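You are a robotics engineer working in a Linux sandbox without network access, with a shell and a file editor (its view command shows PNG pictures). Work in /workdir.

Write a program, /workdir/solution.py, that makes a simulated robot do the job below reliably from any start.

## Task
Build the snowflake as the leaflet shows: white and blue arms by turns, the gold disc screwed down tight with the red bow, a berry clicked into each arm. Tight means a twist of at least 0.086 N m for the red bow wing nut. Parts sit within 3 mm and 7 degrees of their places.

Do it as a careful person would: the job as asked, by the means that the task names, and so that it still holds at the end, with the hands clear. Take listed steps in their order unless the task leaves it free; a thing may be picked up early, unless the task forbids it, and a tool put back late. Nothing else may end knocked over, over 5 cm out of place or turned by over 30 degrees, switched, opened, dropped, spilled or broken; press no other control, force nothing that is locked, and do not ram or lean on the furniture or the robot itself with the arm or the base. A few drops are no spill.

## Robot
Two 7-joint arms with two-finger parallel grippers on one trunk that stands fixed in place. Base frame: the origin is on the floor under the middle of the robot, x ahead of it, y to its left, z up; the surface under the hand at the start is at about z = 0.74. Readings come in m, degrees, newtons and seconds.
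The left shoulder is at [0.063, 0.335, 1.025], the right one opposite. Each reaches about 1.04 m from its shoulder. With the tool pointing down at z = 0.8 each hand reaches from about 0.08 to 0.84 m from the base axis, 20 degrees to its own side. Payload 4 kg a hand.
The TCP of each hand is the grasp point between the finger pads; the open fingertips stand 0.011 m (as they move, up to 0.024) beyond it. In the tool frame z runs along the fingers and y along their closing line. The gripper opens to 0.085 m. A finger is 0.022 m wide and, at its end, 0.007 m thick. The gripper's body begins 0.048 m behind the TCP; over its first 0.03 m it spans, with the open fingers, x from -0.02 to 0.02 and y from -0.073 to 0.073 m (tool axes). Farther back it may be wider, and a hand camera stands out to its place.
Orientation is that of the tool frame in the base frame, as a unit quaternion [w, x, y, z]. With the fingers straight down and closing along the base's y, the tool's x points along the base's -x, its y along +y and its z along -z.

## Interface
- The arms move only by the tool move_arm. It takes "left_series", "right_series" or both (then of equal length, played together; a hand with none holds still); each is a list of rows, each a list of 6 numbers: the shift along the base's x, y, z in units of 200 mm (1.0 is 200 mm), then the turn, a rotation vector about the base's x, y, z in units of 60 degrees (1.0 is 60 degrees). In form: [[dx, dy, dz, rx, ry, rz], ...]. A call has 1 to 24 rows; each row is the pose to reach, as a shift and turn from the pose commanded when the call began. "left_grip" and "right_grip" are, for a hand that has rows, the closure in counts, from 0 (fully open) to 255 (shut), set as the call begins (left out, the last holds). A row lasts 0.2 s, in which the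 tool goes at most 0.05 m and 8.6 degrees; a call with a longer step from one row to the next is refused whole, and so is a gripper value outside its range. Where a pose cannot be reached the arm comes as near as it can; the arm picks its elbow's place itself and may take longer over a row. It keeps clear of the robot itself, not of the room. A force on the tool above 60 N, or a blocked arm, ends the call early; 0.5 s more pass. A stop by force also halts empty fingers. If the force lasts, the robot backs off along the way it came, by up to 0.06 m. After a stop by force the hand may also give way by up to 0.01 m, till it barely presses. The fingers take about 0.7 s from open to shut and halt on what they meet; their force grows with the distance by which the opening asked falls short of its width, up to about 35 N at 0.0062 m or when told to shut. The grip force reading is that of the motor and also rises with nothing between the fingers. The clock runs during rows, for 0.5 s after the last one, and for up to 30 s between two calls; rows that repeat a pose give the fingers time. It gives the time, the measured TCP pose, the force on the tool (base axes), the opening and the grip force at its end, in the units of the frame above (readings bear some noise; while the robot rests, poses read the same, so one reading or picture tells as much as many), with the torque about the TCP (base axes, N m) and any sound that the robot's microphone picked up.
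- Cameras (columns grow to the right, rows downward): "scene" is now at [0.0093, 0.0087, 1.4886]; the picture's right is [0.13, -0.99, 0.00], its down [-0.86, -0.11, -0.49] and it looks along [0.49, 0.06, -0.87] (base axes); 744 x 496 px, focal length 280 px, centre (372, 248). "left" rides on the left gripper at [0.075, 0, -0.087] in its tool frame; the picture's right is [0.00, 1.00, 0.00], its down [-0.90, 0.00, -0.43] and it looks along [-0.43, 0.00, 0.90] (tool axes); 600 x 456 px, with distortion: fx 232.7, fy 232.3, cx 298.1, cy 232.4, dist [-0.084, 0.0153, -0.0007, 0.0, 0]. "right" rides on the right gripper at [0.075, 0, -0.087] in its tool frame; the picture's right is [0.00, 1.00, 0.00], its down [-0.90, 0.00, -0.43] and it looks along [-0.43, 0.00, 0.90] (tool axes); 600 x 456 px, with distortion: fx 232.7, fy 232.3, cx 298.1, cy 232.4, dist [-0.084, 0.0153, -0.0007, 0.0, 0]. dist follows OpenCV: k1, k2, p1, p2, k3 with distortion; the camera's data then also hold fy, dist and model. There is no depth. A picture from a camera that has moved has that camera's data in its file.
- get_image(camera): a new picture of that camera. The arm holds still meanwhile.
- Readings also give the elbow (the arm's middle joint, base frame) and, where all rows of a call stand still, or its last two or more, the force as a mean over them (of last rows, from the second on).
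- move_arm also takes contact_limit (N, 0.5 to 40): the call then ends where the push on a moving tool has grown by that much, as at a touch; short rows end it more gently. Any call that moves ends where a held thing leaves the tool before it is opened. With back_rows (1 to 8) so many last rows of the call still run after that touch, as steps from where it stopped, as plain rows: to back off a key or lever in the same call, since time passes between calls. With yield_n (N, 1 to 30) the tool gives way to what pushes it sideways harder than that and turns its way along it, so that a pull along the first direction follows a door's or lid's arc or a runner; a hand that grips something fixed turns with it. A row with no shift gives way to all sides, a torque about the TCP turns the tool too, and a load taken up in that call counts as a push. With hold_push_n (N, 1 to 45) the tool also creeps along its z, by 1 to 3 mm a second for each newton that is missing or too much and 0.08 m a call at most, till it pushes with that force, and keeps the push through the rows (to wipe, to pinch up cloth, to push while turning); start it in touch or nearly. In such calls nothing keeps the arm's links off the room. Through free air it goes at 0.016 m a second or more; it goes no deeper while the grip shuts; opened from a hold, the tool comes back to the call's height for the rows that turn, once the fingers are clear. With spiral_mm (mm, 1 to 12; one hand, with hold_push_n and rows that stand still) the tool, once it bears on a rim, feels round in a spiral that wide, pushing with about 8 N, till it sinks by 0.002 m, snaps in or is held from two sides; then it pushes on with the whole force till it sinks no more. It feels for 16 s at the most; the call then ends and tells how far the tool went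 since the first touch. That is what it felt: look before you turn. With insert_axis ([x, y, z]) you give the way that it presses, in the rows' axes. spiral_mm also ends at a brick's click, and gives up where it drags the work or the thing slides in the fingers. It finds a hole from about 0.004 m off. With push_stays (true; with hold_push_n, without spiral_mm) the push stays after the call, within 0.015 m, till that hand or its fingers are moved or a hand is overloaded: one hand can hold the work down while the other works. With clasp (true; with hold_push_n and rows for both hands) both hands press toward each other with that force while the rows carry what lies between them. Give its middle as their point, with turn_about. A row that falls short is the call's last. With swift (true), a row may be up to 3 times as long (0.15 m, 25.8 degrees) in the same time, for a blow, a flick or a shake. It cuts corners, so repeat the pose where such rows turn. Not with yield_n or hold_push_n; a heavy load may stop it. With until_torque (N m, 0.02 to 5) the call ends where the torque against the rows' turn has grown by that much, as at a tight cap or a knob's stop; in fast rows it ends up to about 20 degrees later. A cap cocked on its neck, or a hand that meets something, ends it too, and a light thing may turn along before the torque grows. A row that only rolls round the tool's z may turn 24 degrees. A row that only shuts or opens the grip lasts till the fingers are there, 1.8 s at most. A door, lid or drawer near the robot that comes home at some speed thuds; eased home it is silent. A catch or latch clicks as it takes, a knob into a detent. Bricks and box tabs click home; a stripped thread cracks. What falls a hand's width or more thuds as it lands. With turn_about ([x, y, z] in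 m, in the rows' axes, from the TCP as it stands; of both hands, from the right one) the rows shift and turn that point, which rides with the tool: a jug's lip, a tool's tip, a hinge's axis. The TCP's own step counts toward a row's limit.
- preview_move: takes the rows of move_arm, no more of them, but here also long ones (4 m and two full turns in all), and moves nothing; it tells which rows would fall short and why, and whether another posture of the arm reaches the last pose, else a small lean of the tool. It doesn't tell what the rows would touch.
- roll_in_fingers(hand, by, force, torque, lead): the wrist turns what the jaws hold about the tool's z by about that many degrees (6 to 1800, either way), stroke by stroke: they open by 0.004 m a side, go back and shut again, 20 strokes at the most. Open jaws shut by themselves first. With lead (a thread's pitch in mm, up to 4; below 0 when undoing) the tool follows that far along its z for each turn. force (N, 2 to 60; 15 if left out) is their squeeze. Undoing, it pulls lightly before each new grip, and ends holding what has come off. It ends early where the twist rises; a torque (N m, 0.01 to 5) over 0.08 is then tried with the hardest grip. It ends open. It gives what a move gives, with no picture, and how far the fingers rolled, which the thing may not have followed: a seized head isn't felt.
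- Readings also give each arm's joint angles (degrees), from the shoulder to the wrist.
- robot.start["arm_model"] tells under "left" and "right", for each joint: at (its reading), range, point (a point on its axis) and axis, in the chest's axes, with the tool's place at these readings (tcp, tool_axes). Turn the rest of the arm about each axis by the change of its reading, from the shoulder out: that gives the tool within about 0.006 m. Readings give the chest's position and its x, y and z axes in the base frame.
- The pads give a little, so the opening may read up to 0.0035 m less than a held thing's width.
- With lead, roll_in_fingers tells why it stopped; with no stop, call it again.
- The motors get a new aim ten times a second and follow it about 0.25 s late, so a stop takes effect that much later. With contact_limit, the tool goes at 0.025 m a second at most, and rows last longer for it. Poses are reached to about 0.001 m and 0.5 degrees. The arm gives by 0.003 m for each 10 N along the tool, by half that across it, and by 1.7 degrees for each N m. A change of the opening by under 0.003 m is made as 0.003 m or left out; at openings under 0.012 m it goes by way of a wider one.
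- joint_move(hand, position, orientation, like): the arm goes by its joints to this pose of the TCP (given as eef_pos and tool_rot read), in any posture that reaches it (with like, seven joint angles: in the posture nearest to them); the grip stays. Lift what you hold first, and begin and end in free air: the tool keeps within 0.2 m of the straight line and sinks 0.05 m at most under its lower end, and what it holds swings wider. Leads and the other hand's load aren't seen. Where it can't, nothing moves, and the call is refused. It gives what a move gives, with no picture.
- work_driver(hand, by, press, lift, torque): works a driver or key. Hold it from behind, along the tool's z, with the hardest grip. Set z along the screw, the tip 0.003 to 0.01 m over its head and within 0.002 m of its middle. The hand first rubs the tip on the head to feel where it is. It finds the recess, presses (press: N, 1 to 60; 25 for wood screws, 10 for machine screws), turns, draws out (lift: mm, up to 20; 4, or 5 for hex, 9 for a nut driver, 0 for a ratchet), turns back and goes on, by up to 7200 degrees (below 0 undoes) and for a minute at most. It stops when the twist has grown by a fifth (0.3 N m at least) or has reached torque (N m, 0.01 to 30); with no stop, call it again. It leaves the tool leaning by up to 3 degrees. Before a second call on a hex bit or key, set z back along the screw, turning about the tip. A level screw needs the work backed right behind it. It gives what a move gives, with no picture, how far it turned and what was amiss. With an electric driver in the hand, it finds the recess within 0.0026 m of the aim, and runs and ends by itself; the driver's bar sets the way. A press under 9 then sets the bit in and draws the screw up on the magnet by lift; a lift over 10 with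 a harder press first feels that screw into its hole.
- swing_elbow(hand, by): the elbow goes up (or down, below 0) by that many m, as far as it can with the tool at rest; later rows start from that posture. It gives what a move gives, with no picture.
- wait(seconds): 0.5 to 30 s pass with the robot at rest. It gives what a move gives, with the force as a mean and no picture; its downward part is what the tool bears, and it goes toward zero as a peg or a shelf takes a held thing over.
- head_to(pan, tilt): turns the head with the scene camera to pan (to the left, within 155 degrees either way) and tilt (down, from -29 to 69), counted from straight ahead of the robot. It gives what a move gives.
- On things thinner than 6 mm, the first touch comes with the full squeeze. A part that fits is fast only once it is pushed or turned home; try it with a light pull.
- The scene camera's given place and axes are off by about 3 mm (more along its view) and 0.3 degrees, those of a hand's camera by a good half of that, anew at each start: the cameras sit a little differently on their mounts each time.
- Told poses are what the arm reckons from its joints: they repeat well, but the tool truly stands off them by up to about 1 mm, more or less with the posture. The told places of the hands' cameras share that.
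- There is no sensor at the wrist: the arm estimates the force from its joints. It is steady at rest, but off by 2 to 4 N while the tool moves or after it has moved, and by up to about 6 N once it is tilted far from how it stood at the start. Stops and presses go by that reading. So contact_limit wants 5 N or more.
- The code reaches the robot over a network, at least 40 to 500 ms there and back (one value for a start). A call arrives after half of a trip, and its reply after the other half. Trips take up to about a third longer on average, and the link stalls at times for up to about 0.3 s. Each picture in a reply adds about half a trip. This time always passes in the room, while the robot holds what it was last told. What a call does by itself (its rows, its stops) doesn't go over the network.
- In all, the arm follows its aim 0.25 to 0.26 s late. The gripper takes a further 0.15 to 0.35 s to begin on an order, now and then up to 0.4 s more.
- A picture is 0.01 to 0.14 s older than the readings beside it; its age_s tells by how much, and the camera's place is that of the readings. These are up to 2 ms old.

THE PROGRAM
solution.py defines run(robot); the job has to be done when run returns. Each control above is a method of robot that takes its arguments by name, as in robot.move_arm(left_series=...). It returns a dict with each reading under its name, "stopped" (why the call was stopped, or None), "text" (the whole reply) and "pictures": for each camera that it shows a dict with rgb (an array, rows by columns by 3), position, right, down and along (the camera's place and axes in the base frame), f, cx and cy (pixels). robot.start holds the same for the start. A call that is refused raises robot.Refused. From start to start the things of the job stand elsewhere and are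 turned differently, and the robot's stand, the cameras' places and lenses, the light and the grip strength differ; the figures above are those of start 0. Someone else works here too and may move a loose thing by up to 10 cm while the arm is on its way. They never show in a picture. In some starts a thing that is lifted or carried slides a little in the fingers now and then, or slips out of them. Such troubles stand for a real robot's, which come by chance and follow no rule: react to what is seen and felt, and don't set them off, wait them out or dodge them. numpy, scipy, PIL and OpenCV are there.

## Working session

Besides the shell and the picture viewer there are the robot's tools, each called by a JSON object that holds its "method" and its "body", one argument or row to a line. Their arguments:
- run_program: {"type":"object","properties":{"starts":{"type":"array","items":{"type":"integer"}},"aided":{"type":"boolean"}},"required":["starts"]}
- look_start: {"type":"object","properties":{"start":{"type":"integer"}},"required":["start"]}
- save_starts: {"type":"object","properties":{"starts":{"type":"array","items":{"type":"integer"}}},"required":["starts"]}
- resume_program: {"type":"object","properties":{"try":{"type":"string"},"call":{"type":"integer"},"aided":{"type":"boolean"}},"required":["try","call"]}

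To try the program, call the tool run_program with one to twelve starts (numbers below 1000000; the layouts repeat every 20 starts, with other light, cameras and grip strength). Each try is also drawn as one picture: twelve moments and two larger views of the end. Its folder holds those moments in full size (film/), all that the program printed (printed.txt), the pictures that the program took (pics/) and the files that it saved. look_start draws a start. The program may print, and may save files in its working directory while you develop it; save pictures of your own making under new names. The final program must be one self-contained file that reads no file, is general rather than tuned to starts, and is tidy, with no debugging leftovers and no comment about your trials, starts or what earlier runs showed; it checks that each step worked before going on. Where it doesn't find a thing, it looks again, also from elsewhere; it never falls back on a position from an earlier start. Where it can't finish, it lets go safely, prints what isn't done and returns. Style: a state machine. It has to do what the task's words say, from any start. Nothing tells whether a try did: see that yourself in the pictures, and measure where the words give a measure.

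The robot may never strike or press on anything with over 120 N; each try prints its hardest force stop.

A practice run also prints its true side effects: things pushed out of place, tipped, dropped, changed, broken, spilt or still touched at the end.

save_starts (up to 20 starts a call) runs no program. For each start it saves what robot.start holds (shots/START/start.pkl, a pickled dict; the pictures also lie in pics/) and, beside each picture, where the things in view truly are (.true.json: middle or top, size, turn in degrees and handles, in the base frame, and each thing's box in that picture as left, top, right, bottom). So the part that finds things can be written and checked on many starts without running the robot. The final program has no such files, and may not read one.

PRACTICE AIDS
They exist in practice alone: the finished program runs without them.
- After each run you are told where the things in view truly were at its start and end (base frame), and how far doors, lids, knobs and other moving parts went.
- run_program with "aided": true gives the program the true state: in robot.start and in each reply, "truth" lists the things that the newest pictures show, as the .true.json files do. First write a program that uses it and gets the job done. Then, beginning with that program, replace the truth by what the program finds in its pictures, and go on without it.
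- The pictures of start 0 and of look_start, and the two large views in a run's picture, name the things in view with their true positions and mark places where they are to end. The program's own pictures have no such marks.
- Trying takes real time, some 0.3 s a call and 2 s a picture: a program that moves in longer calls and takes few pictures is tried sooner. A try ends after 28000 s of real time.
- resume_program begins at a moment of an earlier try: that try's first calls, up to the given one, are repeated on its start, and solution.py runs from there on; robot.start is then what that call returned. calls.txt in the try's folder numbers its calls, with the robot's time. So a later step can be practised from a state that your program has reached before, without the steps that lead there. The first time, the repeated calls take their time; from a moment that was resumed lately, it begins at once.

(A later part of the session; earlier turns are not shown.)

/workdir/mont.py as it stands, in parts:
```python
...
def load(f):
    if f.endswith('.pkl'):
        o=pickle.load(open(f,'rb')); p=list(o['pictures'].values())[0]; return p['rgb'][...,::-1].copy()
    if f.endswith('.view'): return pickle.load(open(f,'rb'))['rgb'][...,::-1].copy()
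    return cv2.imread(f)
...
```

```bash
cd /workdir && for i in 10 12 13 15 16; do echo "=== e$i"; cat x/e$i.py; done
```

```text
=== e10
def run(robot):
    L,h=hands_for(robot,0)
    def bow(tag):
        v=keep(h.look(),tag)
        b=best_fit([v],BOW,[flat(.377,0,z,a) for z in (.782,) for a in range(0,180,15)],(1,1,3,1,1,20),hidden=[NOMASK]); 
        d=fit([v],DISC,flat(.377,0,.767),(2,2,2,.2,.2,.01),hidden=[v.fingers|v.cover([apply(b.pose,p) for p in BOW.pieces])])
        print('bow',desc(b.pose),round(b.match,2),'disc',desc(d.pose)); return b
    b=bow('a')
    if b.match<0.5: return
    for i in range(3):
        yaw=wrap(heading(b.pose[:3,0])-90,180)
        h.settle(placed(pointing_down(yaw),b.pose[:3,3]+[0.0003,-0.0005,0.026]))
        r=h.call('roll_in_fingers',hand='right',by=720,force=15,torque=0.13,lead=1.0); h.aim=h.pose
        print([l for l in r['text'].split('\n') if not l.startswith(('left','right','chest','head','clock'))]); rep(h,'rolled'); print(desc(h.pose))
        b=bow(f'r{i}')
        if r['fingers rolled']<700: break
    h.rise(0.04); bow('z')
=== e12
def run(robot):
    L,h=hands_for(robot,0)
    def bow(tag):
        v=keep(h.look(),tag)
        b=best_fit([v],BOW,[flat(.377,0,z,a) for z in (.780,) for a in range(0,180,15)],(1,1,3,1,1,20),hidden=[NOMASK]); 
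        print('bow',desc(b.pose),round(b.match,2)); return b
    def tz(): return h.readings['right_wrist_torque'][2]
    def roll(by,step=20,**kw):
        n=int(np.ceil(abs(by)/step)); a=h.aim
        return h.follow([placed(turn('z',by*(i+1)/n)@a,a[:3,3]) for i in range(n)],**kw)
    for k in range(3):
        h.grip(0.055); b=bow(f's{k}')
        yaw=heading(b.pose[:3,0])-90; yaw=wrap(yaw-240,180)+240
        cur=heading(-h.pose[:3,0])%360
        roll(yaw-cur,24); h.settle(placed(pointing_down(yaw),[.3770,.0005,.807])); h.grip(0.039)
        out=[]
        for i in range(22):
            s=roll(-8); r=h.readings
            snd=[l for l in r['text'].split('\n') if 'sound' in l or 'hear' in l]
            out.append((round(heading(-h.pose[:3,0]),1),tz(),r['right_finger_gap'],*snd))
            if abs(tz())>1.5: break
        print(k,h.readings['clock'],out)
        if abs(tz())>1.5: break
    h.grip(0.055); h.rise(0.03); bow('z')
=== e13
def run(robot):
    L,h=hands_for(robot,0)
    def bow(tag):
        v=keep(h.look(),tag)
        b=best_fit([v],BOW,[flat(.377,0,z,a) for z in (.780,) for a in range(0,180,15)],(1,1,3,1,1,20),hidden=[NOMASK]); 
        print('bow',desc(b.pose),round(b.match,2)); return b
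    def tz(): return h.readings['right_wrist_torque'][2]
    def roll(by,step=20,**kw):
        n=int(np.ceil(abs(by)/step)); a=h.aim
        return h.follow([placed(turn('z',by*(i+1)/n)@a,a[:3,3]) for i in range(n)],**kw)
    for k,(off,gap) in enumerate([(90,0.0),(0,0.0),(0,0.0)]):
        h.grip(0.055); b=bow(f's{k}')
        yaw=heading(b.pose[:3,0])-off; yaw=wrap(yaw-220,180)+220
        cur=heading(-h.pose[:3,0])%360
        roll(yaw-cur,24); h.settle(placed(pointing_down(yaw),[.3770,.0005,.8075])); h.grip(gap)
        out=[]
        for i in range(10 if k==0 else 16):
            s=roll(-4); r=h.readings
            snd=[l for l in r['text'].split('\n') if not l.startswith(('left','right','chest','head','clock'))]
            out.append((round(heading(-h.pose[:3,0]),1),tz(),r['right_finger_gap'],*snd))
        print(k,h.readings['clock'],out)
    h.grip(0.055); h.rise(0.03); bow('z')
=== e15
def snd(h): return [l for l in h.readings['text'].split('\n') if not l.startswith(('left','right','chest','head','clock'))]
def lying(x,y,z,az,dip=0): return flat(x,y,z,az+180)@turn('y',90-dip)
def stem(P): s=-P[:3,2]; return 'ball %s az %.1f dip %.1f'%((P[:3,3]*1000).round(1),heading(s),-np.degrees(np.arcsin(s[2])))
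def run(robot):
    L,h=hands_for(robot,0)
    h.grip(0.06); h.rise(0.04)
    def find(tag,x,y):
        v=keep(h.look(),tag)
        n,lab,st,cen=cv2.connectedComponentsWithStats((v.channel(RED)>60).astype(np.uint8))
        x,y=min([v.on_level(c,.757)[:2] for c,a in zip(cen[1:],st[1:,4]) if a>80],key=lambda p:np.hypot(p[0]-x,p[1]-y))
        b=best_fit([v],BERRY,[lying(x,y,.757,a,d) for a in range(0,360,20) for d in (0,17)],(5,5,.3,6,6,15)); print(tag,stem(b.pose),np.round(b.matches,2)); return b.pose
    h.travel(placed(pointing_down(60),[.41,-.09,.82]),0.84,gap=0.032)
    B=find('f0',.405,-.09); az=heading(-B[:3,2])
    T=pointing_down(az+180); h.travel(placed(T,B[:3,3]+[0,0,.045]),0.82); B=find('f1',*B[:2,3])
    h.settle(placed(h.aim,B[:3,3]-h.aim[:3,:3]@[0.003,0,.02])); h.grip(0.012); rep(h,'grip')
    T=pointing_down(90+180,-19); h.travel(placed(T,np.array([.46,-.12,.7572])-T[:3,:3]@[0.003,0,.02]),0.80); rep(h,'put'); h.grip(0.03); h.move(shift(z=0.03)@placed(pointing_down(270),h.aim[:3,3]))
    B=find('f2',.46,-.12); h.call('wait',seconds=3); B=find('f3',*B[:2,3])
    az=heading(-B[:3,2]); G=np.array([-0.0058,0,0.0202])
    def grasp(B): T=pointing_down(az+180,55); return placed(T,B[:3,3]-T[:3,:3]@G)
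    h.travel(shift(z=0.02)@grasp(B),0.82); rep(h,'tilted')
    v=keep(h.look(),'t0'); b=fit([v],BERRY,B,(3,3,.3,3,3,5)); B=b.pose; print(stem(B),b.matches); az=heading(-B[:3,2])
    h.settle(shift(z=0.004)@grasp(B)); s=h.move(shift(z=-0.004)@h.aim,contact_limit=6,step=0.002); rep(h,'low')
    v=keep(h.look(),'t1'); b=fit([v],BERRY,B,(3,3,.3,3,3,5)); B=b.pose; print(stem(B),b.matches)
    h.grip(0.012); rep(h,'grip')
    v=keep(h.look(),'t2'); b=fit([v],BERRY,B,(3,3,.3,3,3,5),hidden=[NOMASK]); print(stem(b.pose),b.matches); g=inverse(v.tool)@b.pose; print('g',g[:3,3]*1000,-g[:3,2])
    h.rise(0.04); rep(h,'up')
    arm=flat(.448,0,.767); hole=apply(arm,[ARM_HOLE,0,0])
    def pose_for(g,tip,az):
        T=pointing_down(az,-18); T=turn_onto(T[:3,:3]@g[:3,2],UP)@T
        return placed(T,tip-T[:3,:3]@apply(g,[0,0,-STEM_TIP]))
    h.travel(pose_for(g,hole+[0,0,0.008],60),0.83); rep(h,'over')
    def measure(tag):
        nonlocal arm
        v=keep(h.look(),tag)
        b=fit([v],BERRY,v.tool@g,(.7,.7,.7,3,3,3),hidden=[NOMASK])
        hid=v.fingers|v.cover([apply(b.pose,p) for p in BERRY.pieces]+[apply(flat(.377,0,.767),p) for p in DISC.pieces]+[apply(flat(.377,0,.781),np.vstack([ring(.022,0),ring(.022,.014)]))])
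        a=fit([v],ARMS['white'],arm,(3,3,.5,1,1,3),hidden=[hid],prior=flat(.448,0,.767)); arm=a.pose
        tip=apply(b.pose,[0,0,-STEM_TIP]); hole=apply(arm,[ARM_HOLE,0,0]); gg=inverse(v.tool)@b.pose
        print(tag,'g',(gg[:3,3]*1000).round(1),(-gg[:3,2]).round(3),np.round(b.matches,2),'arm',desc(arm),np.round(a.matches,2),'tip-hole',((tip-hole)*1000).round(2))
        return tip-hole
    for i in range(4):
        d=measure(f'a{i}')-np.array([0,0,2.5])*MM
        if np.hypot(*d[:2])<0.4*MM and abs(d[2])<1*MM: break
        h.move(shift(*-d)@h.aim)
    f0=h.call('wait',seconds=0.5)['right_mean force']; print(f0)
    for k in range(14):
        s=h.move(shift(z=-0.0015)@h.aim,rest=2); r=h.readings
        print(k,(h.pose[:3,3]*1000).round(1),r['right_mean force'],r['right_finger_gap'],snd(h))
        if r['right_mean force'][2]-f0[2]>17: break
    measure('y')
    h.grip(0.028); measure('z'); h.move(h.aim@shift(z=-0.03))
    h.travel(placed(pointing_down(0),apply(arm,[ARM_HOLE,0,0.040])),0.82,gap=0.0)
    v=keep(h.look(),'p0')
    for k in range(8):
        s=h.move(shift(z=-0.002)@h.aim,rest=2); r=h.readings
        print('push',k,(h.pose[:3,3]*1000).round(1),r['right_mean force'],r['right_finger_gap'],snd(h))
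        if r['right_mean force'][2]>18: break
    h.rise(0.03,gap=0.03); keep(h.look(),'p1')
=== e16
def run(robot):
    readings=dict(robot.start)
    hands=[Hand(robot,n,readings) for n in ('left','right')]
    def park(h):
        P=placed(pointing_down(180),[.36,.42*h.side,1.0]); h.travel(P,1.0,gap=0.085)
        q,c=h.linkage.posture(P)
        if h.linkage.strain(h.joints)>c+0.5: print('repose',np.degrees(h.joints).round(),h.repose(P,q))
        print(h.name,readings['clock'],np.degrees(h.joints).round())
    for h in sorted(hands,key=lambda h:-h.pose[1,3]*h.side): park(h)
    hands[0].call('head_to',pan=0,tilt=52)
    o=robot.get_image(camera='scene'); keep(View(o['pictures']['scene']),'scene')
    hub=[t for t in o['truth'] if t['name']=='snowflake hub'][0]['centre']
    for h in hands:
        for i,(dx,dy) in enumerate([(0.0,.33),(-.09,.12)]):
            h.travel(placed(pointing_down(180,10),[hub[0]+dx,hub[1]+dy*h.side,1.02]),1.0); keep(h.look(),f'{h.name}_s{i}')
        for i,yaw in enumerate((180,90,270)):
            h.travel(placed(pointing_down(yaw),[hub[0],hub[1],.83]),.83,gap=0.085); keep(h.look(),f'{h.name}_c{i}')
        print(np.degrees(h.joints).round())
        park(h)
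```

View /workdir/start0/pics/000_scene.png

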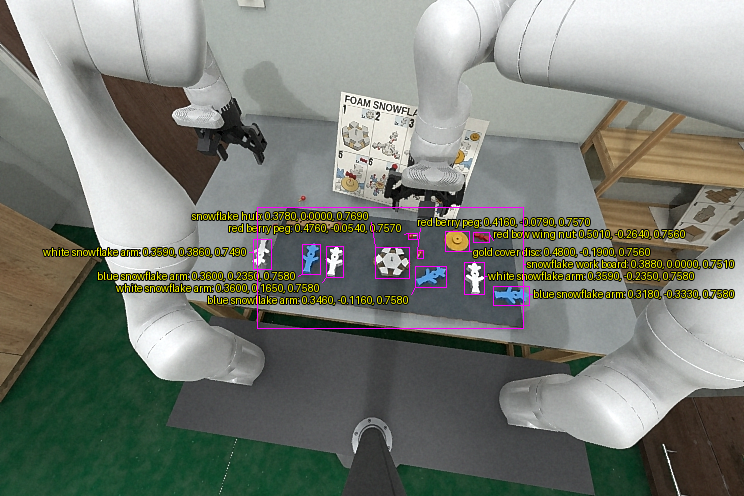

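```bash
cd /workdir && for i in 7 8 9; do echo "=== e$i"; cat x/e$i.py; done; cat runs/018_start0/calls.txt | head -20; ls runs/018_start0 runs/018_start0/pics | head -40
```

```text
=== e7
def run(robot):
    L,h=hands_for(robot,0)
    h.aim=placed(pointing_down(0),[0.4472,0,0.7925])
    h.move(shift(0.0012,0,0)@h.aim)
    h.move(shift(z=-0.0195)@h.aim,step=0.004,rest=1); rep(h,'in')
    h.grip(0.06); h.rise(0.04)
    v=keep(h.look(),'a')
    hub=fit([v],HUB,flat(.378,0,.766),(3,3,2,1,1,3)); print('hub',desc(hub.pose),hub.match)
    arm=fit([v],ARMS['white'],hub.pose@shift(ARM_SEAT,0,0.001),(3,3,3,5,5,5)); print('arm',desc(inverse(hub.pose)@arm.pose),arm.match)
    h.travel(placed(pointing_down(0),[.479,-.19,.82]),0.84,gap=0.05)
    v=keep(h.look(),'d0')
    d=fit([v],DISC,flat(.479,-.19,.749),(3,3,.3,.3,.3,.01)); print('disc',desc(d.pose),d.match,d.matches)
    h.settle(placed(h.aim,d.pose[:3,3]+[0,0,0.029])); 
    v=keep(h.look(),'d1')
    d=fit([v],DISC,d.pose,(3,3,.3,.3,.3,.01)); print('disc',desc(d.pose),d.match,d.matches)
    h.grip(0.026); rep(h,'grip')
    v=keep(h.look(),'d2')
    d=fit([v],DISC,d.pose,(3,3,.3,.3,.3,.01)); print('disc',desc(d.pose),d.match,d.matches)
    g=inverse(v.tool)@d.pose; print('g',desc(g))
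    h.travel(placed(pointing_down(0),[.378+0.055,0,.8205]),0.83)
    for i in range(4):
        v=keep(h.look(),f'h{i}')
        d=fit([v],DISC,v.tool@g,(2,2,.5,2,2,.01)); g=inverse(v.tool)@d.pose
        hid=v.fingers|v.cover([apply(d.pose,p) for p in DISC.pieces]+[apply(arm.pose,p) for p in ARMS['white'].pieces])
        hub=fit([v],HUB.rim(),hub.pose,(3,3,2,1,1,3),hidden=[hid],prior=flat(.378,0,.766))
        hub2=fit([v],HUB,hub.pose,(3,3,2,1,1,3),hidden=[hid],prior=flat(.378,0,.766))
        print(i,'g',desc(g),d.matches,'hub',desc(hub.pose),hub.match,hub.seen,desc(hub2.pose),'rel',desc(inverse(hub.pose)@d.pose))
        delta=(hub.pose@shift(z=0.0255))[:3,3]-d.pose[:3,3]
        if np.hypot(*delta[:2])<0.3*MM: break
        h.move(shift(*delta)@h.aim)
    print(h.move(shift(z=-0.027)@h.aim,step=0.004,contact_limit=7)); rep(h,'down')
    keep(h.look(),'h8')
    h.grip(0.05); h.rise(0.035); v=keep(h.look(),'h9')
    d=fit([v],DISC,hub.pose@shift(z=0.001),(2,2,2,2,2,.01)); print('disc',desc(d.pose),d.matches)
    h.travel(placed(pointing_down(-17),[.5,-.2635,.815]),0.84,gap=0.06)
    v=keep(h.look(),'b0')
    b=fit([v],BOW,flat(.5,-.2635,.749,73),(3,3,.3,1,1,5)); print('bow',desc(b.pose),b.match)
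    h.settle(placed(pointing_down(heading(b.pose[:3,0])-90),b.pose[:3,3]+[0,0,0.0265]))
    h.grip(0.039); rep(h,'grip')
    v=keep(h.look(),'b1')
    b=fit([v],BOW,b.pose,(3,3,.3,1,1,5),hidden=[NOMASK]); print('bow',desc(b.pose),b.match)
    g=inverse(v.tool)@b.pose; print('g',desc(g))
    h.travel(placed(pointing_down(0),[.378,0,.8195]),0.83)
    for i in range(4):
        v=keep(h.look(),f'k{i}')
        b=fit([v],BOW,v.tool@g,(2,2,.5,3,3,3),hidden=[NOMASK]); g=inverse(v.tool)@b.pose
        hid=v.fingers|v.cover([apply(b.pose,p) for p in BOW.pieces])
        d=fit([v],DISC,d.pose,(2,2,1,1,1,.01),hidden=[hid],prior=hub.pose@shift(z=0.001))
        print(i,'g',desc(g),b.match,'disc',desc(d.pose),d.matches,'rel',desc(inverse(d.pose)@b.pose))
        delta=np.r_[d.pose[:2,3],0.7915]-b.pose[:3,3]
        if np.hypot(*delta[:2])<0.3*MM: break
        h.move(shift(*delta)@h.aim)
    rep(h,'hover')
=== e8
def run(robot):
    L,h=hands_for(robot,0)
    g=shift(0.0003,0.0006,0.0266)@turn('z',90)@turn('x',180)
    hub=flat(.377,0,.766); d=Fit(hub@shift(z=0.001),0,0,[])
    def measure(tag):
        nonlocal g,d
        v=keep(h.look(),tag)
        b=fit([v],BOW,v.tool@g,(2,2,1,3,3,3),hidden=[NOMASK]); g=inverse(v.tool)@b.pose
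        hid=v.fingers|v.cover([apply(b.pose,p) for p in BOW.pieces])
        d=fit([v],DISC,d.pose,(2,2,.2,.2,.2,.01),hidden=[hid],prior=hub@shift(z=0.001))
        print(tag,'g',desc(g),round(b.match,2),'disc',desc(d.pose),np.round(d.matches,2),'rel',desc(inverse(d.pose)@b.pose))
        return b
    for i in range(4):
        b=measure(f'k{i}')
        delta=np.r_[hub[:2,3],0.7915]-b.pose[:3,3]
        if np.hypot(*delta[:2])<0.4*MM: break
        h.move(shift(*delta)@h.aim)
    h.move(shift(z=-0.012)@h.aim,step=0.003,contact_limit=6); rep(h,'down'); measure('m0')
    for i in range(4):
        r=h.call('roll_in_fingers',hand='right',by=360,force=20,torque=0.12,lead=1.0); print(r['text'][:700] if i==0 else r['text'][:300]); print({k:v for k,v in r.items() if k not in robot.start and not k.startswith(('left','right','chest','head','text','pictures'))})
        rep(h,'rolled'); print(desc(h.pose))
        v=keep(h.look(),f'r{i}')
        b=best_fit([v],BOW,[flat(.377,0,z,a) for z in (.782,.786) for a in range(0,180,20)],(1,1,3,2,2,20),hidden=[NOMASK]); print('bow',desc(b.pose),b.match)
=== e9
def run(robot):
    L,h=hands_for(robot,0)
    h.aim=placed(pointing_down(0),[0.4472,0,0.7925])
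    h.move(shift(0.0012,0,0)@h.aim)
    h.move(shift(z=-0.0195)@h.aim,step=0.004,rest=1); rep(h,'in')
    h.grip(0.06); h.rise(0.04)
    v=keep(h.look(),'a')
    hub=fit([v],HUB,flat(.378,0,.766),(3,3,2,1,1,3)); print('hub',desc(hub.pose),hub.match)
    arm=fit([v],ARMS['white'],hub.pose@shift(ARM_SEAT,0,0.001),(3,3,3,5,5,5)); print('arm',desc(inverse(hub.pose)@arm.pose),arm.match)
    h.travel(placed(pointing_down(0),[.479,-.19,.82]),0.84,gap=0.05)
    v=keep(h.look(),'d0')
    d=fit([v],DISC,flat(.479,-.19,.749),(3,3,.3,.3,.3,.01)); print('disc',desc(d.pose),d.match,d.matches)
    h.settle(placed(h.aim,d.pose[:3,3]+[0,0,0.029])); 
    v=keep(h.look(),'d1')
    d=fit([v],DISC,d.pose,(3,3,.3,.3,.3,.01)); print('disc',desc(d.pose),d.match,d.matches)
    h.grip(0.026); rep(h,'grip')
    v=keep(h.look(),'d2')
    d=fit([v],DISC,d.pose,(3,3,.3,.3,.3,.01)); print('disc',desc(d.pose),d.match,d.matches)
    g=inverse(v.tool)@d.pose; print('g',desc(g))
    h.travel(placed(pointing_down(0),[.378+0.055,0,.8205]),0.83)
    for i in range(4):
        v=keep(h.look(),f'h{i}')
        d=fit([v],DISC,v.tool@g,(2,2,.5,2,2,.01)); g=inverse(v.tool)@d.pose
        hid=v.fingers|v.cover([apply(d.pose,p) for p in DISC.pieces]+[apply(arm.pose,p) for p in ARMS['white'].pieces])
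        hub=fit([v],HUB.rim(),hub.pose,(3,3,2,1,1,3),hidden=[hid],prior=flat(.378,0,.766))
        hub2=fit([v],HUB,hub.pose,(3,3,2,1,1,3),hidden=[hid],prior=flat(.378,0,.766))
        print(i,'g',desc(g),d.matches,'hub',desc(hub.pose),hub.match,hub.seen,desc(hub2.pose),'rel',desc(inverse(hub.pose)@d.pose))
        delta=(hub.pose@shift(z=0.0255))[:3,3]-d.pose[:3,3]
        if np.hypot(*delta[:2])<0.3*MM: break
        h.move(shift(*delta)@h.aim)
    print(h.move(shift(z=-0.027)@h.aim,step=0.004,contact_limit=7)); rep(h,'down')
    keep(h.look(),'h8')
    h.grip(0.05); h.rise(0.035); v=keep(h.look(),'h9')
    d=fit([v],DISC,hub.pose@shift(z=0.001),(2,2,2,2,2,.01)); print('disc',desc(d.pose),d.matches)
    h.travel(placed(pointing_down(-17),[.5,-.2635,.815]),0.84,gap=0.06)
    v=keep(h.look(),'b0')
    b=fit([v],BOW,flat(.5,-.2635,.749,73),(3,3,.3,1,1,5)); print('bow',desc(b.pose),b.match)
    h.settle(placed(pointing_down(heading(b.pose[:3,0])-90),b.pose[:3,3]+[0,0,0.0265]))
    h.grip(0.039); rep(h,'grip')
    v=keep(h.look(),'b1')
    b=fit([v],BOW,b.pose,(3,3,.3,1,1,5),hidden=[NOMASK]); print('bow',desc(b.pose),b.match)
    g=inverse(v.tool)@b.pose; print('g',desc(g))
    h.travel(placed(pointing_down(0),[.378,0,.8195]),0.83)
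    hub=flat(.377,0,.766); d=Fit(hub@shift(z=0.001),0,0,[])
    def measure(tag):
        nonlocal g,d
        v=keep(h.look(),tag)
        b=fit([v],BOW,v.tool@g,(2,2,1,3,3,3),hidden=[NOMASK]); g=inverse(v.tool)@b.pose
        hid=v.fingers|v.cover([apply(b.pose,p) for p in BOW.pieces])
        d=fit([v],DISC,d.pose,(2,2,.2,.2,.2,.01),hidden=[hid],prior=hub@shift(z=0.001))
        print(tag,'g',desc(g),round(b.match,2),'disc',desc(d.pose),np.round(d.matches,2),'rel',desc(inverse(d.pose)@b.pose))
        return b
    for i in range(4):
        b=measure(f'k{i}')
        delta=np.r_[hub[:2,3],0.7915]-b.pose[:3,3]
        if np.hypot(*delta[:2])<0.4*MM: break
        h.move(shift(*delta)@h.aim)
    h.move(shift(z=-0.012)@h.aim,step=0.003,contact_limit=6); rep(h,'down'); measure('m0')
    for i in range(4):
        r=h.call('roll_in_fingers',hand='right',by=360,force=20,torque=0.12,lead=1.0); print([l for l in r['text'].split('\n') if not l.startswith(('left','right','chest','head','clock'))]); print({k:v for k,v in r.items() if k not in robot.start and not k.startswith(('left','right','chest','head','text','pictures'))})
        rep(h,'rolled'); print(desc(h.pose))
        v=keep(h.look(),f'r{i}')
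        b=best_fit([v],BOW,[flat(.377,0,z,a) for z in (.782,.786) for a in range(0,180,20)],(1,1,3,2,2,20),hidden=[NOMASK]); print('bow',desc(b.pose),b.match)
1 3.2 s joint_move
2 4.3 s move_arm
3 5.4 s move_arm
4 6.5 s move_arm
5 7.5 s move_arm
6 8.6 s move_arm
7 9.6 s move_arm
8 10.7 s move_arm
9 11.8 s move_arm
10 12.9 s move_arm
11 13.9 s move_arm
12 15.0 s move_arm
13 16.1 s move_arm
14 17.1 s move_arm
15 18.1 s move_arm
16 19.2 s move_arm
17 20.3 s move_arm
18 21.5 s move_arm
19 22.5 s move_arm
20 23.6 s move_arm
runs/018_start0:
a0.view
a1.view
a2.view
calls.txt
f0.view
f1.view
f2.view
f3.view
film
film.png
p0.view
p1.view
pics
printed.txt
solution.py
t0.view
t1.view
t2.view
y.view
z.view

runs/018_start0/pics:
310_right.json
310_right.png
314_right.json
314_right.png
324_right.json
324_right.png
326_right.json
326_right.png
328_right.json
328_right.png
335_right.json
335_right.png
337_right.json
337_right.png
342_right.json
342_right.png
344_right.json
```

```bash
cd /workdir && cat x/e11.py; for r in 012 013 014 015; do echo "== $r"; tail -c 2500 runs/${r}_start0/printed.txt; done; ./py - <<'E'
import pickle
s=pickle.load(open('shots/0/start.pkl','rb'))
print(s['arm_model']['left']['range'], s['arm_model']['right']['range']); print([k for k in s])
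E
```

```text
def run(robot):
    L,h=hands_for(robot,0)
    def bow(tag):
        v=keep(h.look(),tag)
        b=best_fit([v],BOW,[flat(.377,0,z,a) for z in (.782,) for a in range(0,180,15)],(1,1,3,1,1,20),hidden=[NOMASK]); 
        print('bow',desc(b.pose),round(b.match,2)); return b
    def tz(): return h.readings['right_wrist_torque'][2]
    def roll(by,step=20,**kw):
        n=int(np.ceil(abs(by)/step)); a=h.aim
        return h.follow([placed(turn('z',by*(i+1)/n)@a,a[:3,3]) for i in range(n)],**kw)
    h.settle(placed(pointing_down(180),[.3770,.0003,.808]))
    for k in range(4):
        h.grip(0.039); t0=tz()
        s=roll(-150 if k==3 else -180,until_torque=0.2); print(k,'stroke',t0,tz(),s,desc(h.pose),np.degrees(h.joints[6]).round(),h.readings['clock'])
        if k==3 or s: break
        h.grip(0.052); roll(180,24); bow(f's{k}')
    h.grip(0.052); roll(150,24); roll(30,24); b=bow('s3')
    print(h.robot.get_image(camera='right').get('truth'))
    for i in range(60):
        h.grip(0.039) if i==0 else None
        s=roll(-6,rest=0) if False else roll(-6)
        a=tz(); r=h.call('wait',seconds=0.5)
        print(i,round(heading(-h.pose[:3,0]),1),a,tz(),h.readings['right_finger_gap'],h.readings['right_grip_force'],s,[l for l in r['text'].split('\n') if 'sound' in l or 'hear' in l],[v for k,v in h.readings.items() if 'sound' in k])
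        if abs(tz())>1.2 or i>=27: break
    h.grip(0.055); h.rise(0.03); bow('z')
== 012
e': [0.464, 0.376, 0.746], 'size': [0.016, 0.016, 0.027], 'yaw': 86.0, 'tilt': 73, 'foot_top_z': [0.733, 0.76]}, {'name': 'red berry peg', 'centre': [0.502, 0.276, 0.757], 'size': [0.016, 0.016, 0.027], 'yaw': 70.0, 'tilt': 90, 'foot_top_z': [0.749, 0.765]}, {'name': 'red berry peg', 'centre': [0.58, 0.321, 0.746], 'size': [0.016, 0.016, 0.027], 'yaw': -148.0, 'tilt': 73, 'foot_top_z': [0.733, 0.76]}, {'name': 'red berry peg', 'centre': [0.476, -0.054, 0.757], 'size': [0.016, 0.016, 0.027], 'yaw': -78.0, 'tilt': 90, 'foot_top_z': [0.749, 0.765]}, {'name': 'red berry peg', 'centre': [0.416, -0.079, 0.757], 'size': [0.016, 0.016, 0.027], 'yaw': 156.0, 'tilt': 90, 'foot_top_z': [0.749, 0.765]}, {'name': 'red berry peg', 'centre': [0.478, 0.175, 0.765], 'size': [0.016, 0.016, 0.027], 'yaw': -90.0, 'tilt': 0, 'foot_top_z': [0.751, 0.778]}, {'name': 'red bow wing nut', 'centre': [0.377, 0.0, 0.789], 'size': [0.042, 0.015, 0.014], 'yaw': -53.0, 'tilt': 0, 'foot_top_z': [0.782, 0.796]}, {'name': 'snowflake hub', 'centre': [0.377, 0.0, 0.769], 'size': [0.097, 0.084, 0.04], 'yaw': -90.0, 'tilt': 0, 'foot_top_z': [0.749, 0.789]}, {'name': 'snowflake work board', 'centre': [0.388, 0.0, 0.751], 'size': [0.72, 0.3, 0.023], 'yaw': -90.0, 'tilt': 0, 'foot_top_z': [0.74, 0.763]}]
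0 -148.5 0.09 0.08 0.042 20.3 None [] []
1 -154.7 0.06 0.05 0.042 20.2 None [] []
2 -160.7 0.0 0.0 0.042 20.0 None [] []
3 -166.4 -0.07 -0.06 0.042 20.2 None [] []
4 -172.5 -0.04 -0.03 0.042 20.4 None [] []
5 -178.5 0.04 0.05 0.042 20.0 None [] []
6 175.3 -0.11 -0.12 0.042 20.1 None [] []
7 169.4 -0.05 -0.04 0.042 20.3 None [] []
8 163.6 -0.04 -0.06 0.042 20.1 None [] []
9 157.3 0.0 0.0 0.042 19.9 None [] []
10 151.3 0.02 0.02 0.042 19.9 None [] []
11 145.3 0.0 0.0 0.042 20.1 None [] []
12 139.3 -0.04 -0.04 0.042 19.8 None [] []
13 133.3 -0.04 -0.05 0.042 20.4 None [] []
14 127.1 -0.04 -0.06 0.042 20.5 None [] []
15 121.4 0.09 0.1 0.042 20.0 None [] []
16 115.1 -0.06 -0.07 0.042 20.2 None [] []
17 109.3 -0.13 -0.11 0.042 20.5 None [] []
18 103.5 -0.13 -0.12 0.042 20.4 None [] []
19 97.4 -0.12 -0.11 0.042 20.6 None [] []
20 91.1 -0.07 -0.06 0.042 20.3 None [] []
21 85.3 0.01 0.02 0.042 19.9 None [] []
22 79.3 0.11 0.12 0.042 20.6 None [] []
23 73.4 0.02 0.02 0.042 20.6 None [] []
24 67.5 -0.05 -0.03 0.042 20.2 None [] []
25 61.2 -0.05 -0.04 0.042 20.0 None [] []
26 55.4 -0.01 0.0 0.042 20.1 None [] []
27 49.1 0.03 0.03 0.042 20.2 None [] []
bow [376.97   0.57 778.59] ypr[139.03   0.23  -0.38] 0.94
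== 013
bow [376.91   0.86 778.38] ypr[139.07  -0.01  -0.59] 0.83
0 382.9 [(-138.7, -0.09, 0.042), (-146.5, -0.13, 0.042), (-154.8, -0.07, 0.042), (-162.9, -0.09, 0.042), (-170.8, -0.01, 0.042), (-178.9, -0.05, 0.042), (173.3, -0.11, 0.042), (165.3, -0.15, 0.042), (157.6, 0.05, 0.042), (149.6, 0.09, 0.042), (141.9, 0.18, 0.042), (134.4, 0.41, 0.0423), (125.5, 0.24, 0.0431), (117.6, 0.09, 0.0431), (109.4, -0.03, 0.0423), (101.4, 0.06, 0.0409), (93.1, -0.04, 0.0487), (84.9, 0.0, 0.0389), (77.1, 0.0, 0.0389), (68.9, -0.07, 0.0389), (61.2, -0.02, 0.0389), (53.1, 0.07, 0.0389)]
bow [376.62  -0.34 779.19] ypr[46.61  0.35 -0.4 ] 0.84
1 420.0 [(-50.6, 0.42, 0.0423), (-58.8, 0.18, 0.0431), (-66.9, 0.06, 0.0428), (-75.2, -0.06, 0.042), (-83.4, -0.14, 0.0487), (-89.7, -0.06, 0.0389), (-97.9, -0.18, 0.0389), (-105.4, -0.12, 0.0389), (-113.6, -0.11, 0.0389), (-121.8, -0.06, 0.0389), (-129.4, 0.07, 0.0389), (-137.5, 0.11, 0.0389), (-145.8, -0.04, 0.0389), (-153.9, -0.06, 0.0389), (-161.5, 0.08, 0.0389), (-169.6, 0.12, 0.0389), (-177.8, 0.07, 0.0389), (174.5, -0.13, 0.0389), (166.6, 0.34, 0.04), (159.0, 0.24, 0.0417), (151.0, 0.23, 0.0428), (143.2, 0.15, 0.0431)]
bow [377.31  -0.03 779.7 ] ypr[40.42  0.13  0.64] 0.93
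2 460.4 [(-56.9, 0.27, 0.0428), (-65.1, 0.28, 0.0431), (-73.4, 0.07, 0.0423), (-81.6, -0.05, 0.0409), (-89.3, 0.05, 0.0445), (-97.2, 0.13, 0.0384), (-105.3, 0.03, 0.0384), (-113.3, -0.05, 0.0384), (-121.3, -0.11, 0.0384), (-129.6, -0.15, 0.0384), (-136.9, 0.04, 0.0384), (-145.6, 0.0, 0.0384), (-153.1, -0.17, 0.0384), (-161.4, -0.12, 0.0384), (-169.3, 0.0, 0.0384), (-177.4, -0.08, 0.0384), (174.7, -0.07, 0.0389), (166.8, -0.1, 0.0395), (159.2, 0.07, 0.0417), (151.4, 0.34, 0.0428), (142.9, 0.11, 0.0431), (134.8, -0.14, 0.0428)]
bow [376.89   0.53 778.94] ypr[40.21  0.06  0.36] 0.94
== 014
bow [377.04   0.15 779.35] ypr[40.55  0.54  0.67] 0.86
0 479.9 [(126.6, 0.2, 0.042), (122.8, 0.42, 0.042), (119.3, 0.33, 0.042), (115.2, 0.36, 0.042), (111.6, 0.5, 0.042), (107.5, 0.52, 0.0423), (103.5, 0.58, 0.0423), (99.8, 0.6, 0.0423), (95.7, 0.55, 0.0423), (91.6, 0.62, 0.0423)]
bow [376.45   0.3  779.39] ypr[ 6.03 -0.37  0.8 ] 0.87
1 504.2 [(-177.4, 0.16, 0.0148), (178.4, 0.27, 0.0151), (174.7, 0.27, 0.0151), (171.3, 0.73, 0.0157), (167.4, 0.82, 0.016), (163.9, 1.09, 0.016), (159.5, 0.92, 0.0165), (155.8, 0.94, 0.0165), (152.0, 1.14, 0.0165), (147.5, 0.84, 0.0165), (143.6, 0.84, 0.0165), (139.8, 0.79, 0.0165), (136.5, 1.08, 0.0165), (131.8, 0.87, 0.0165), (128.0, 1.07, 0.0165), (124.5, 1.32, 0.0165)]
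bow [376.71   0.04 779.58] ypr[140.35   0.15  -0.15] 0.93
2 530.0 [(136.7, 0.28, 0.0148), (132.8, 0.27, 0.0151), (129.0, 0.4, 0.0151), (125.8, 0.99, 0.0157), (122.9, 1.46, 0.0171), (119.3, 1.58, 0.0188), (115.2, 1.46, 0.0188), (111.2, 1.42, 0.0196), (107.2, 1.59, 0.0199), (104.0, 1.9, 0.0216), (99.4, 1.66, 0.0224), (95.5, 1.75, 0.0224), (91.5, 1.74, 0.0224), (88.1, 1.58, 0.0224), (83.7, 1.74, 0.0227), (79.1, 1.53, 0.0227)]
bow [376.96   0.7  779.02] ypr[105.45   0.47  -0.21] 0.92
== 015
  ] tip-hole [-0.63  3.04  2.23]
a2 g [ 0.02 -1.52 19.7 ] ypr[-179.93    1.05 -178.57] [0.79 0.43] arm [444.29  -2.07 767.61] ypr[ 0.39 -2.03  0.17] [0.81 1.  ] tip-hole [0.39 3.05 2.31]
a3 g [ 0.07 -1.39 19.71] ypr[-179.93    1.48 -179.14] [0.88 0.39] arm [444.25  -2.   767.54] ypr[ 0.36 -2.13  0.2 ] [0.81 1.  ] tip-hole [0.53 2.92 2.36]
a 0 [454.3   1.9 806.8] [-1.29, 0.19, 1.05] 0.016 []
a 1 [454.3   1.7 805.5] [-1.39, -0.15, 1.75] 0.016 []
a 2 [454.4   1.6 805.3] [-1.86, 0.05, 4.3] 0.016 []
a 3 [454.8   1.4 805.2] [-2.32, -0.23, 7.59] 0.016 []
az g [-0.09 -1.51 19.68] ypr[-179.93    0.81 -178.87] [0.79 0.26] arm [444.29  -2.03 767.51] ypr[ 0.72 -2.   -0.1 ] [0.75 1.  ] tip-hole [ 0.26  2.14 -1.37]
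b0 g [-0.15 -1.47 19.66] ypr[-179.94    0.56 -178.85] [0.77 0.39] arm [443.74  -1.02 767.55] ypr[ 0.97 -1.88  0.24] [0.86 1.  ] tip-hole [-0.28  2.24  2.52]
b1 g [-0.1  -1.34 19.68] ypr[-179.94    0.4  -178.19] [0.77 0.39] arm [443.69  -0.96 767.57] ypr[ 0.88 -2.18  0.28] [0.81 1.  ] tip-hole [-0.27  2.5   2.67]
b2 g [-0.02 -1.49 19.7 ] ypr[-179.94    0.59 -179.44] [0.81 0.43] arm [443.83  -1.42 767.61] ypr[ 1.15 -2.11  0.06] [0.83 1.  ] tip-hole [0.71 1.2  2.57]
b3 g [-0.12 -1.31 19.66] ypr[-179.95   -0.59 -179.39] [0.71 0.36] arm [443.77  -1.25 767.63] ypr[ 1.12 -2.09  0.01] [0.88 1.  ] tip-hole [-0.57  2.23  2.83]
b 0 [454.9   2.5 807.1] [-0.76, 0.41, 1.04] 0.016 []
b 1 [455.1   2.  805.2] [-0.61, 0.63, 3.07] 0.016 []
b 2 [455.3   1.7 804.9] [-0.8, 0.7, 5.66] 0.016 []
b 3 [455.3   0.8 802.3] [-0.74, -0.77, 5.0] 0.016 []
b 4 [455.5   0.8 799.8] [-1.55, -0.15, 5.31] 0.016 []
bz g [-0.29 -1.58 19.67] ypr[-179.78    4.68 -176.18] [0.73 0.11] arm [444.09  -0.11 767.49] ypr[ 2.96 -1.94  0.21] [0.76 0.  ] tip-hole [ 2.46  0.06 -6.63]
push 0 [455.5   0.8 799.4] [-2.18, -0.01, 7.07] 0.016 []
push 1 [455.3   0.9 798.9] [-1.93, -0.13, 8.79] 0.016 []
push 2 [455.6   0.9 798.2] [-2.53, 0.27, 10.02] 0.016 []
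push 3 [455.7   1.  797.9] [-2.72, 0.48, 10.78] 0.016 []
push 4 [455.6   1.1 794.2] [-1.33, 0.92, 11.05] 0.016 ['heard: snap']
push 5 [455.4   1.6 793.4] [-0.87, -0.19, 8.44] 0.016 []
push 6 [455.3   1.8 792.7] [-1.6, 1.5, 10.94] 0.0157 []
push 7 [455.4   1.7 792.5] [-2.21, 2.61, 13.39] 0.0157 []
push 8 [455.7   1.9 791.8] [-2.17, 2.14, 14.55] 0.0157 []
push 9 [455.9   1.6 789.3] [-1.8, 2.18, 15.27] 0.0157 []
y g [-1.5  -1.52 19.55] ypr[-179.95    0.04  179.61] [0.71 0.  ] arm [442.61  -0.31 767.39] ypr[ 3.11 -0.16  0.02] [0.95 0.  ] tip-hole [  3.88  -0.25 -17.3 ]
[[-175.0, 175.0], [-126.0, 126.0], [-175.0, 175.0], [2.0, 145.0], [-175.0, 175.0], [-117.0, 117.0], [-175.0, 175.0]] [[-175.0, 175.0], [-126.0, 126.0], [-175.0, 175.0], [2.0, 145.0], [-175.0, 175.0], [-117.0, 117.0], [-175.0, 175.0]]
['stopped', 'text', 'clock', 'left_eef_pos', 'left_tool_rot', 'left_force', 'left_wrist_torque', 'left_finger_gap', 'left_grip_force', 'left_joint angles', 'left_elbow', 'right_eef_pos', 'right_tool_rot', 'right_force', 'right_wrist_torque', 'right_finger_gap', 'right_grip_force', 'right_joint angles', 'right_elbow', 'chest position', 'chest axes', 'head pan, tilt', 'pictures', 'arm_model']
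```

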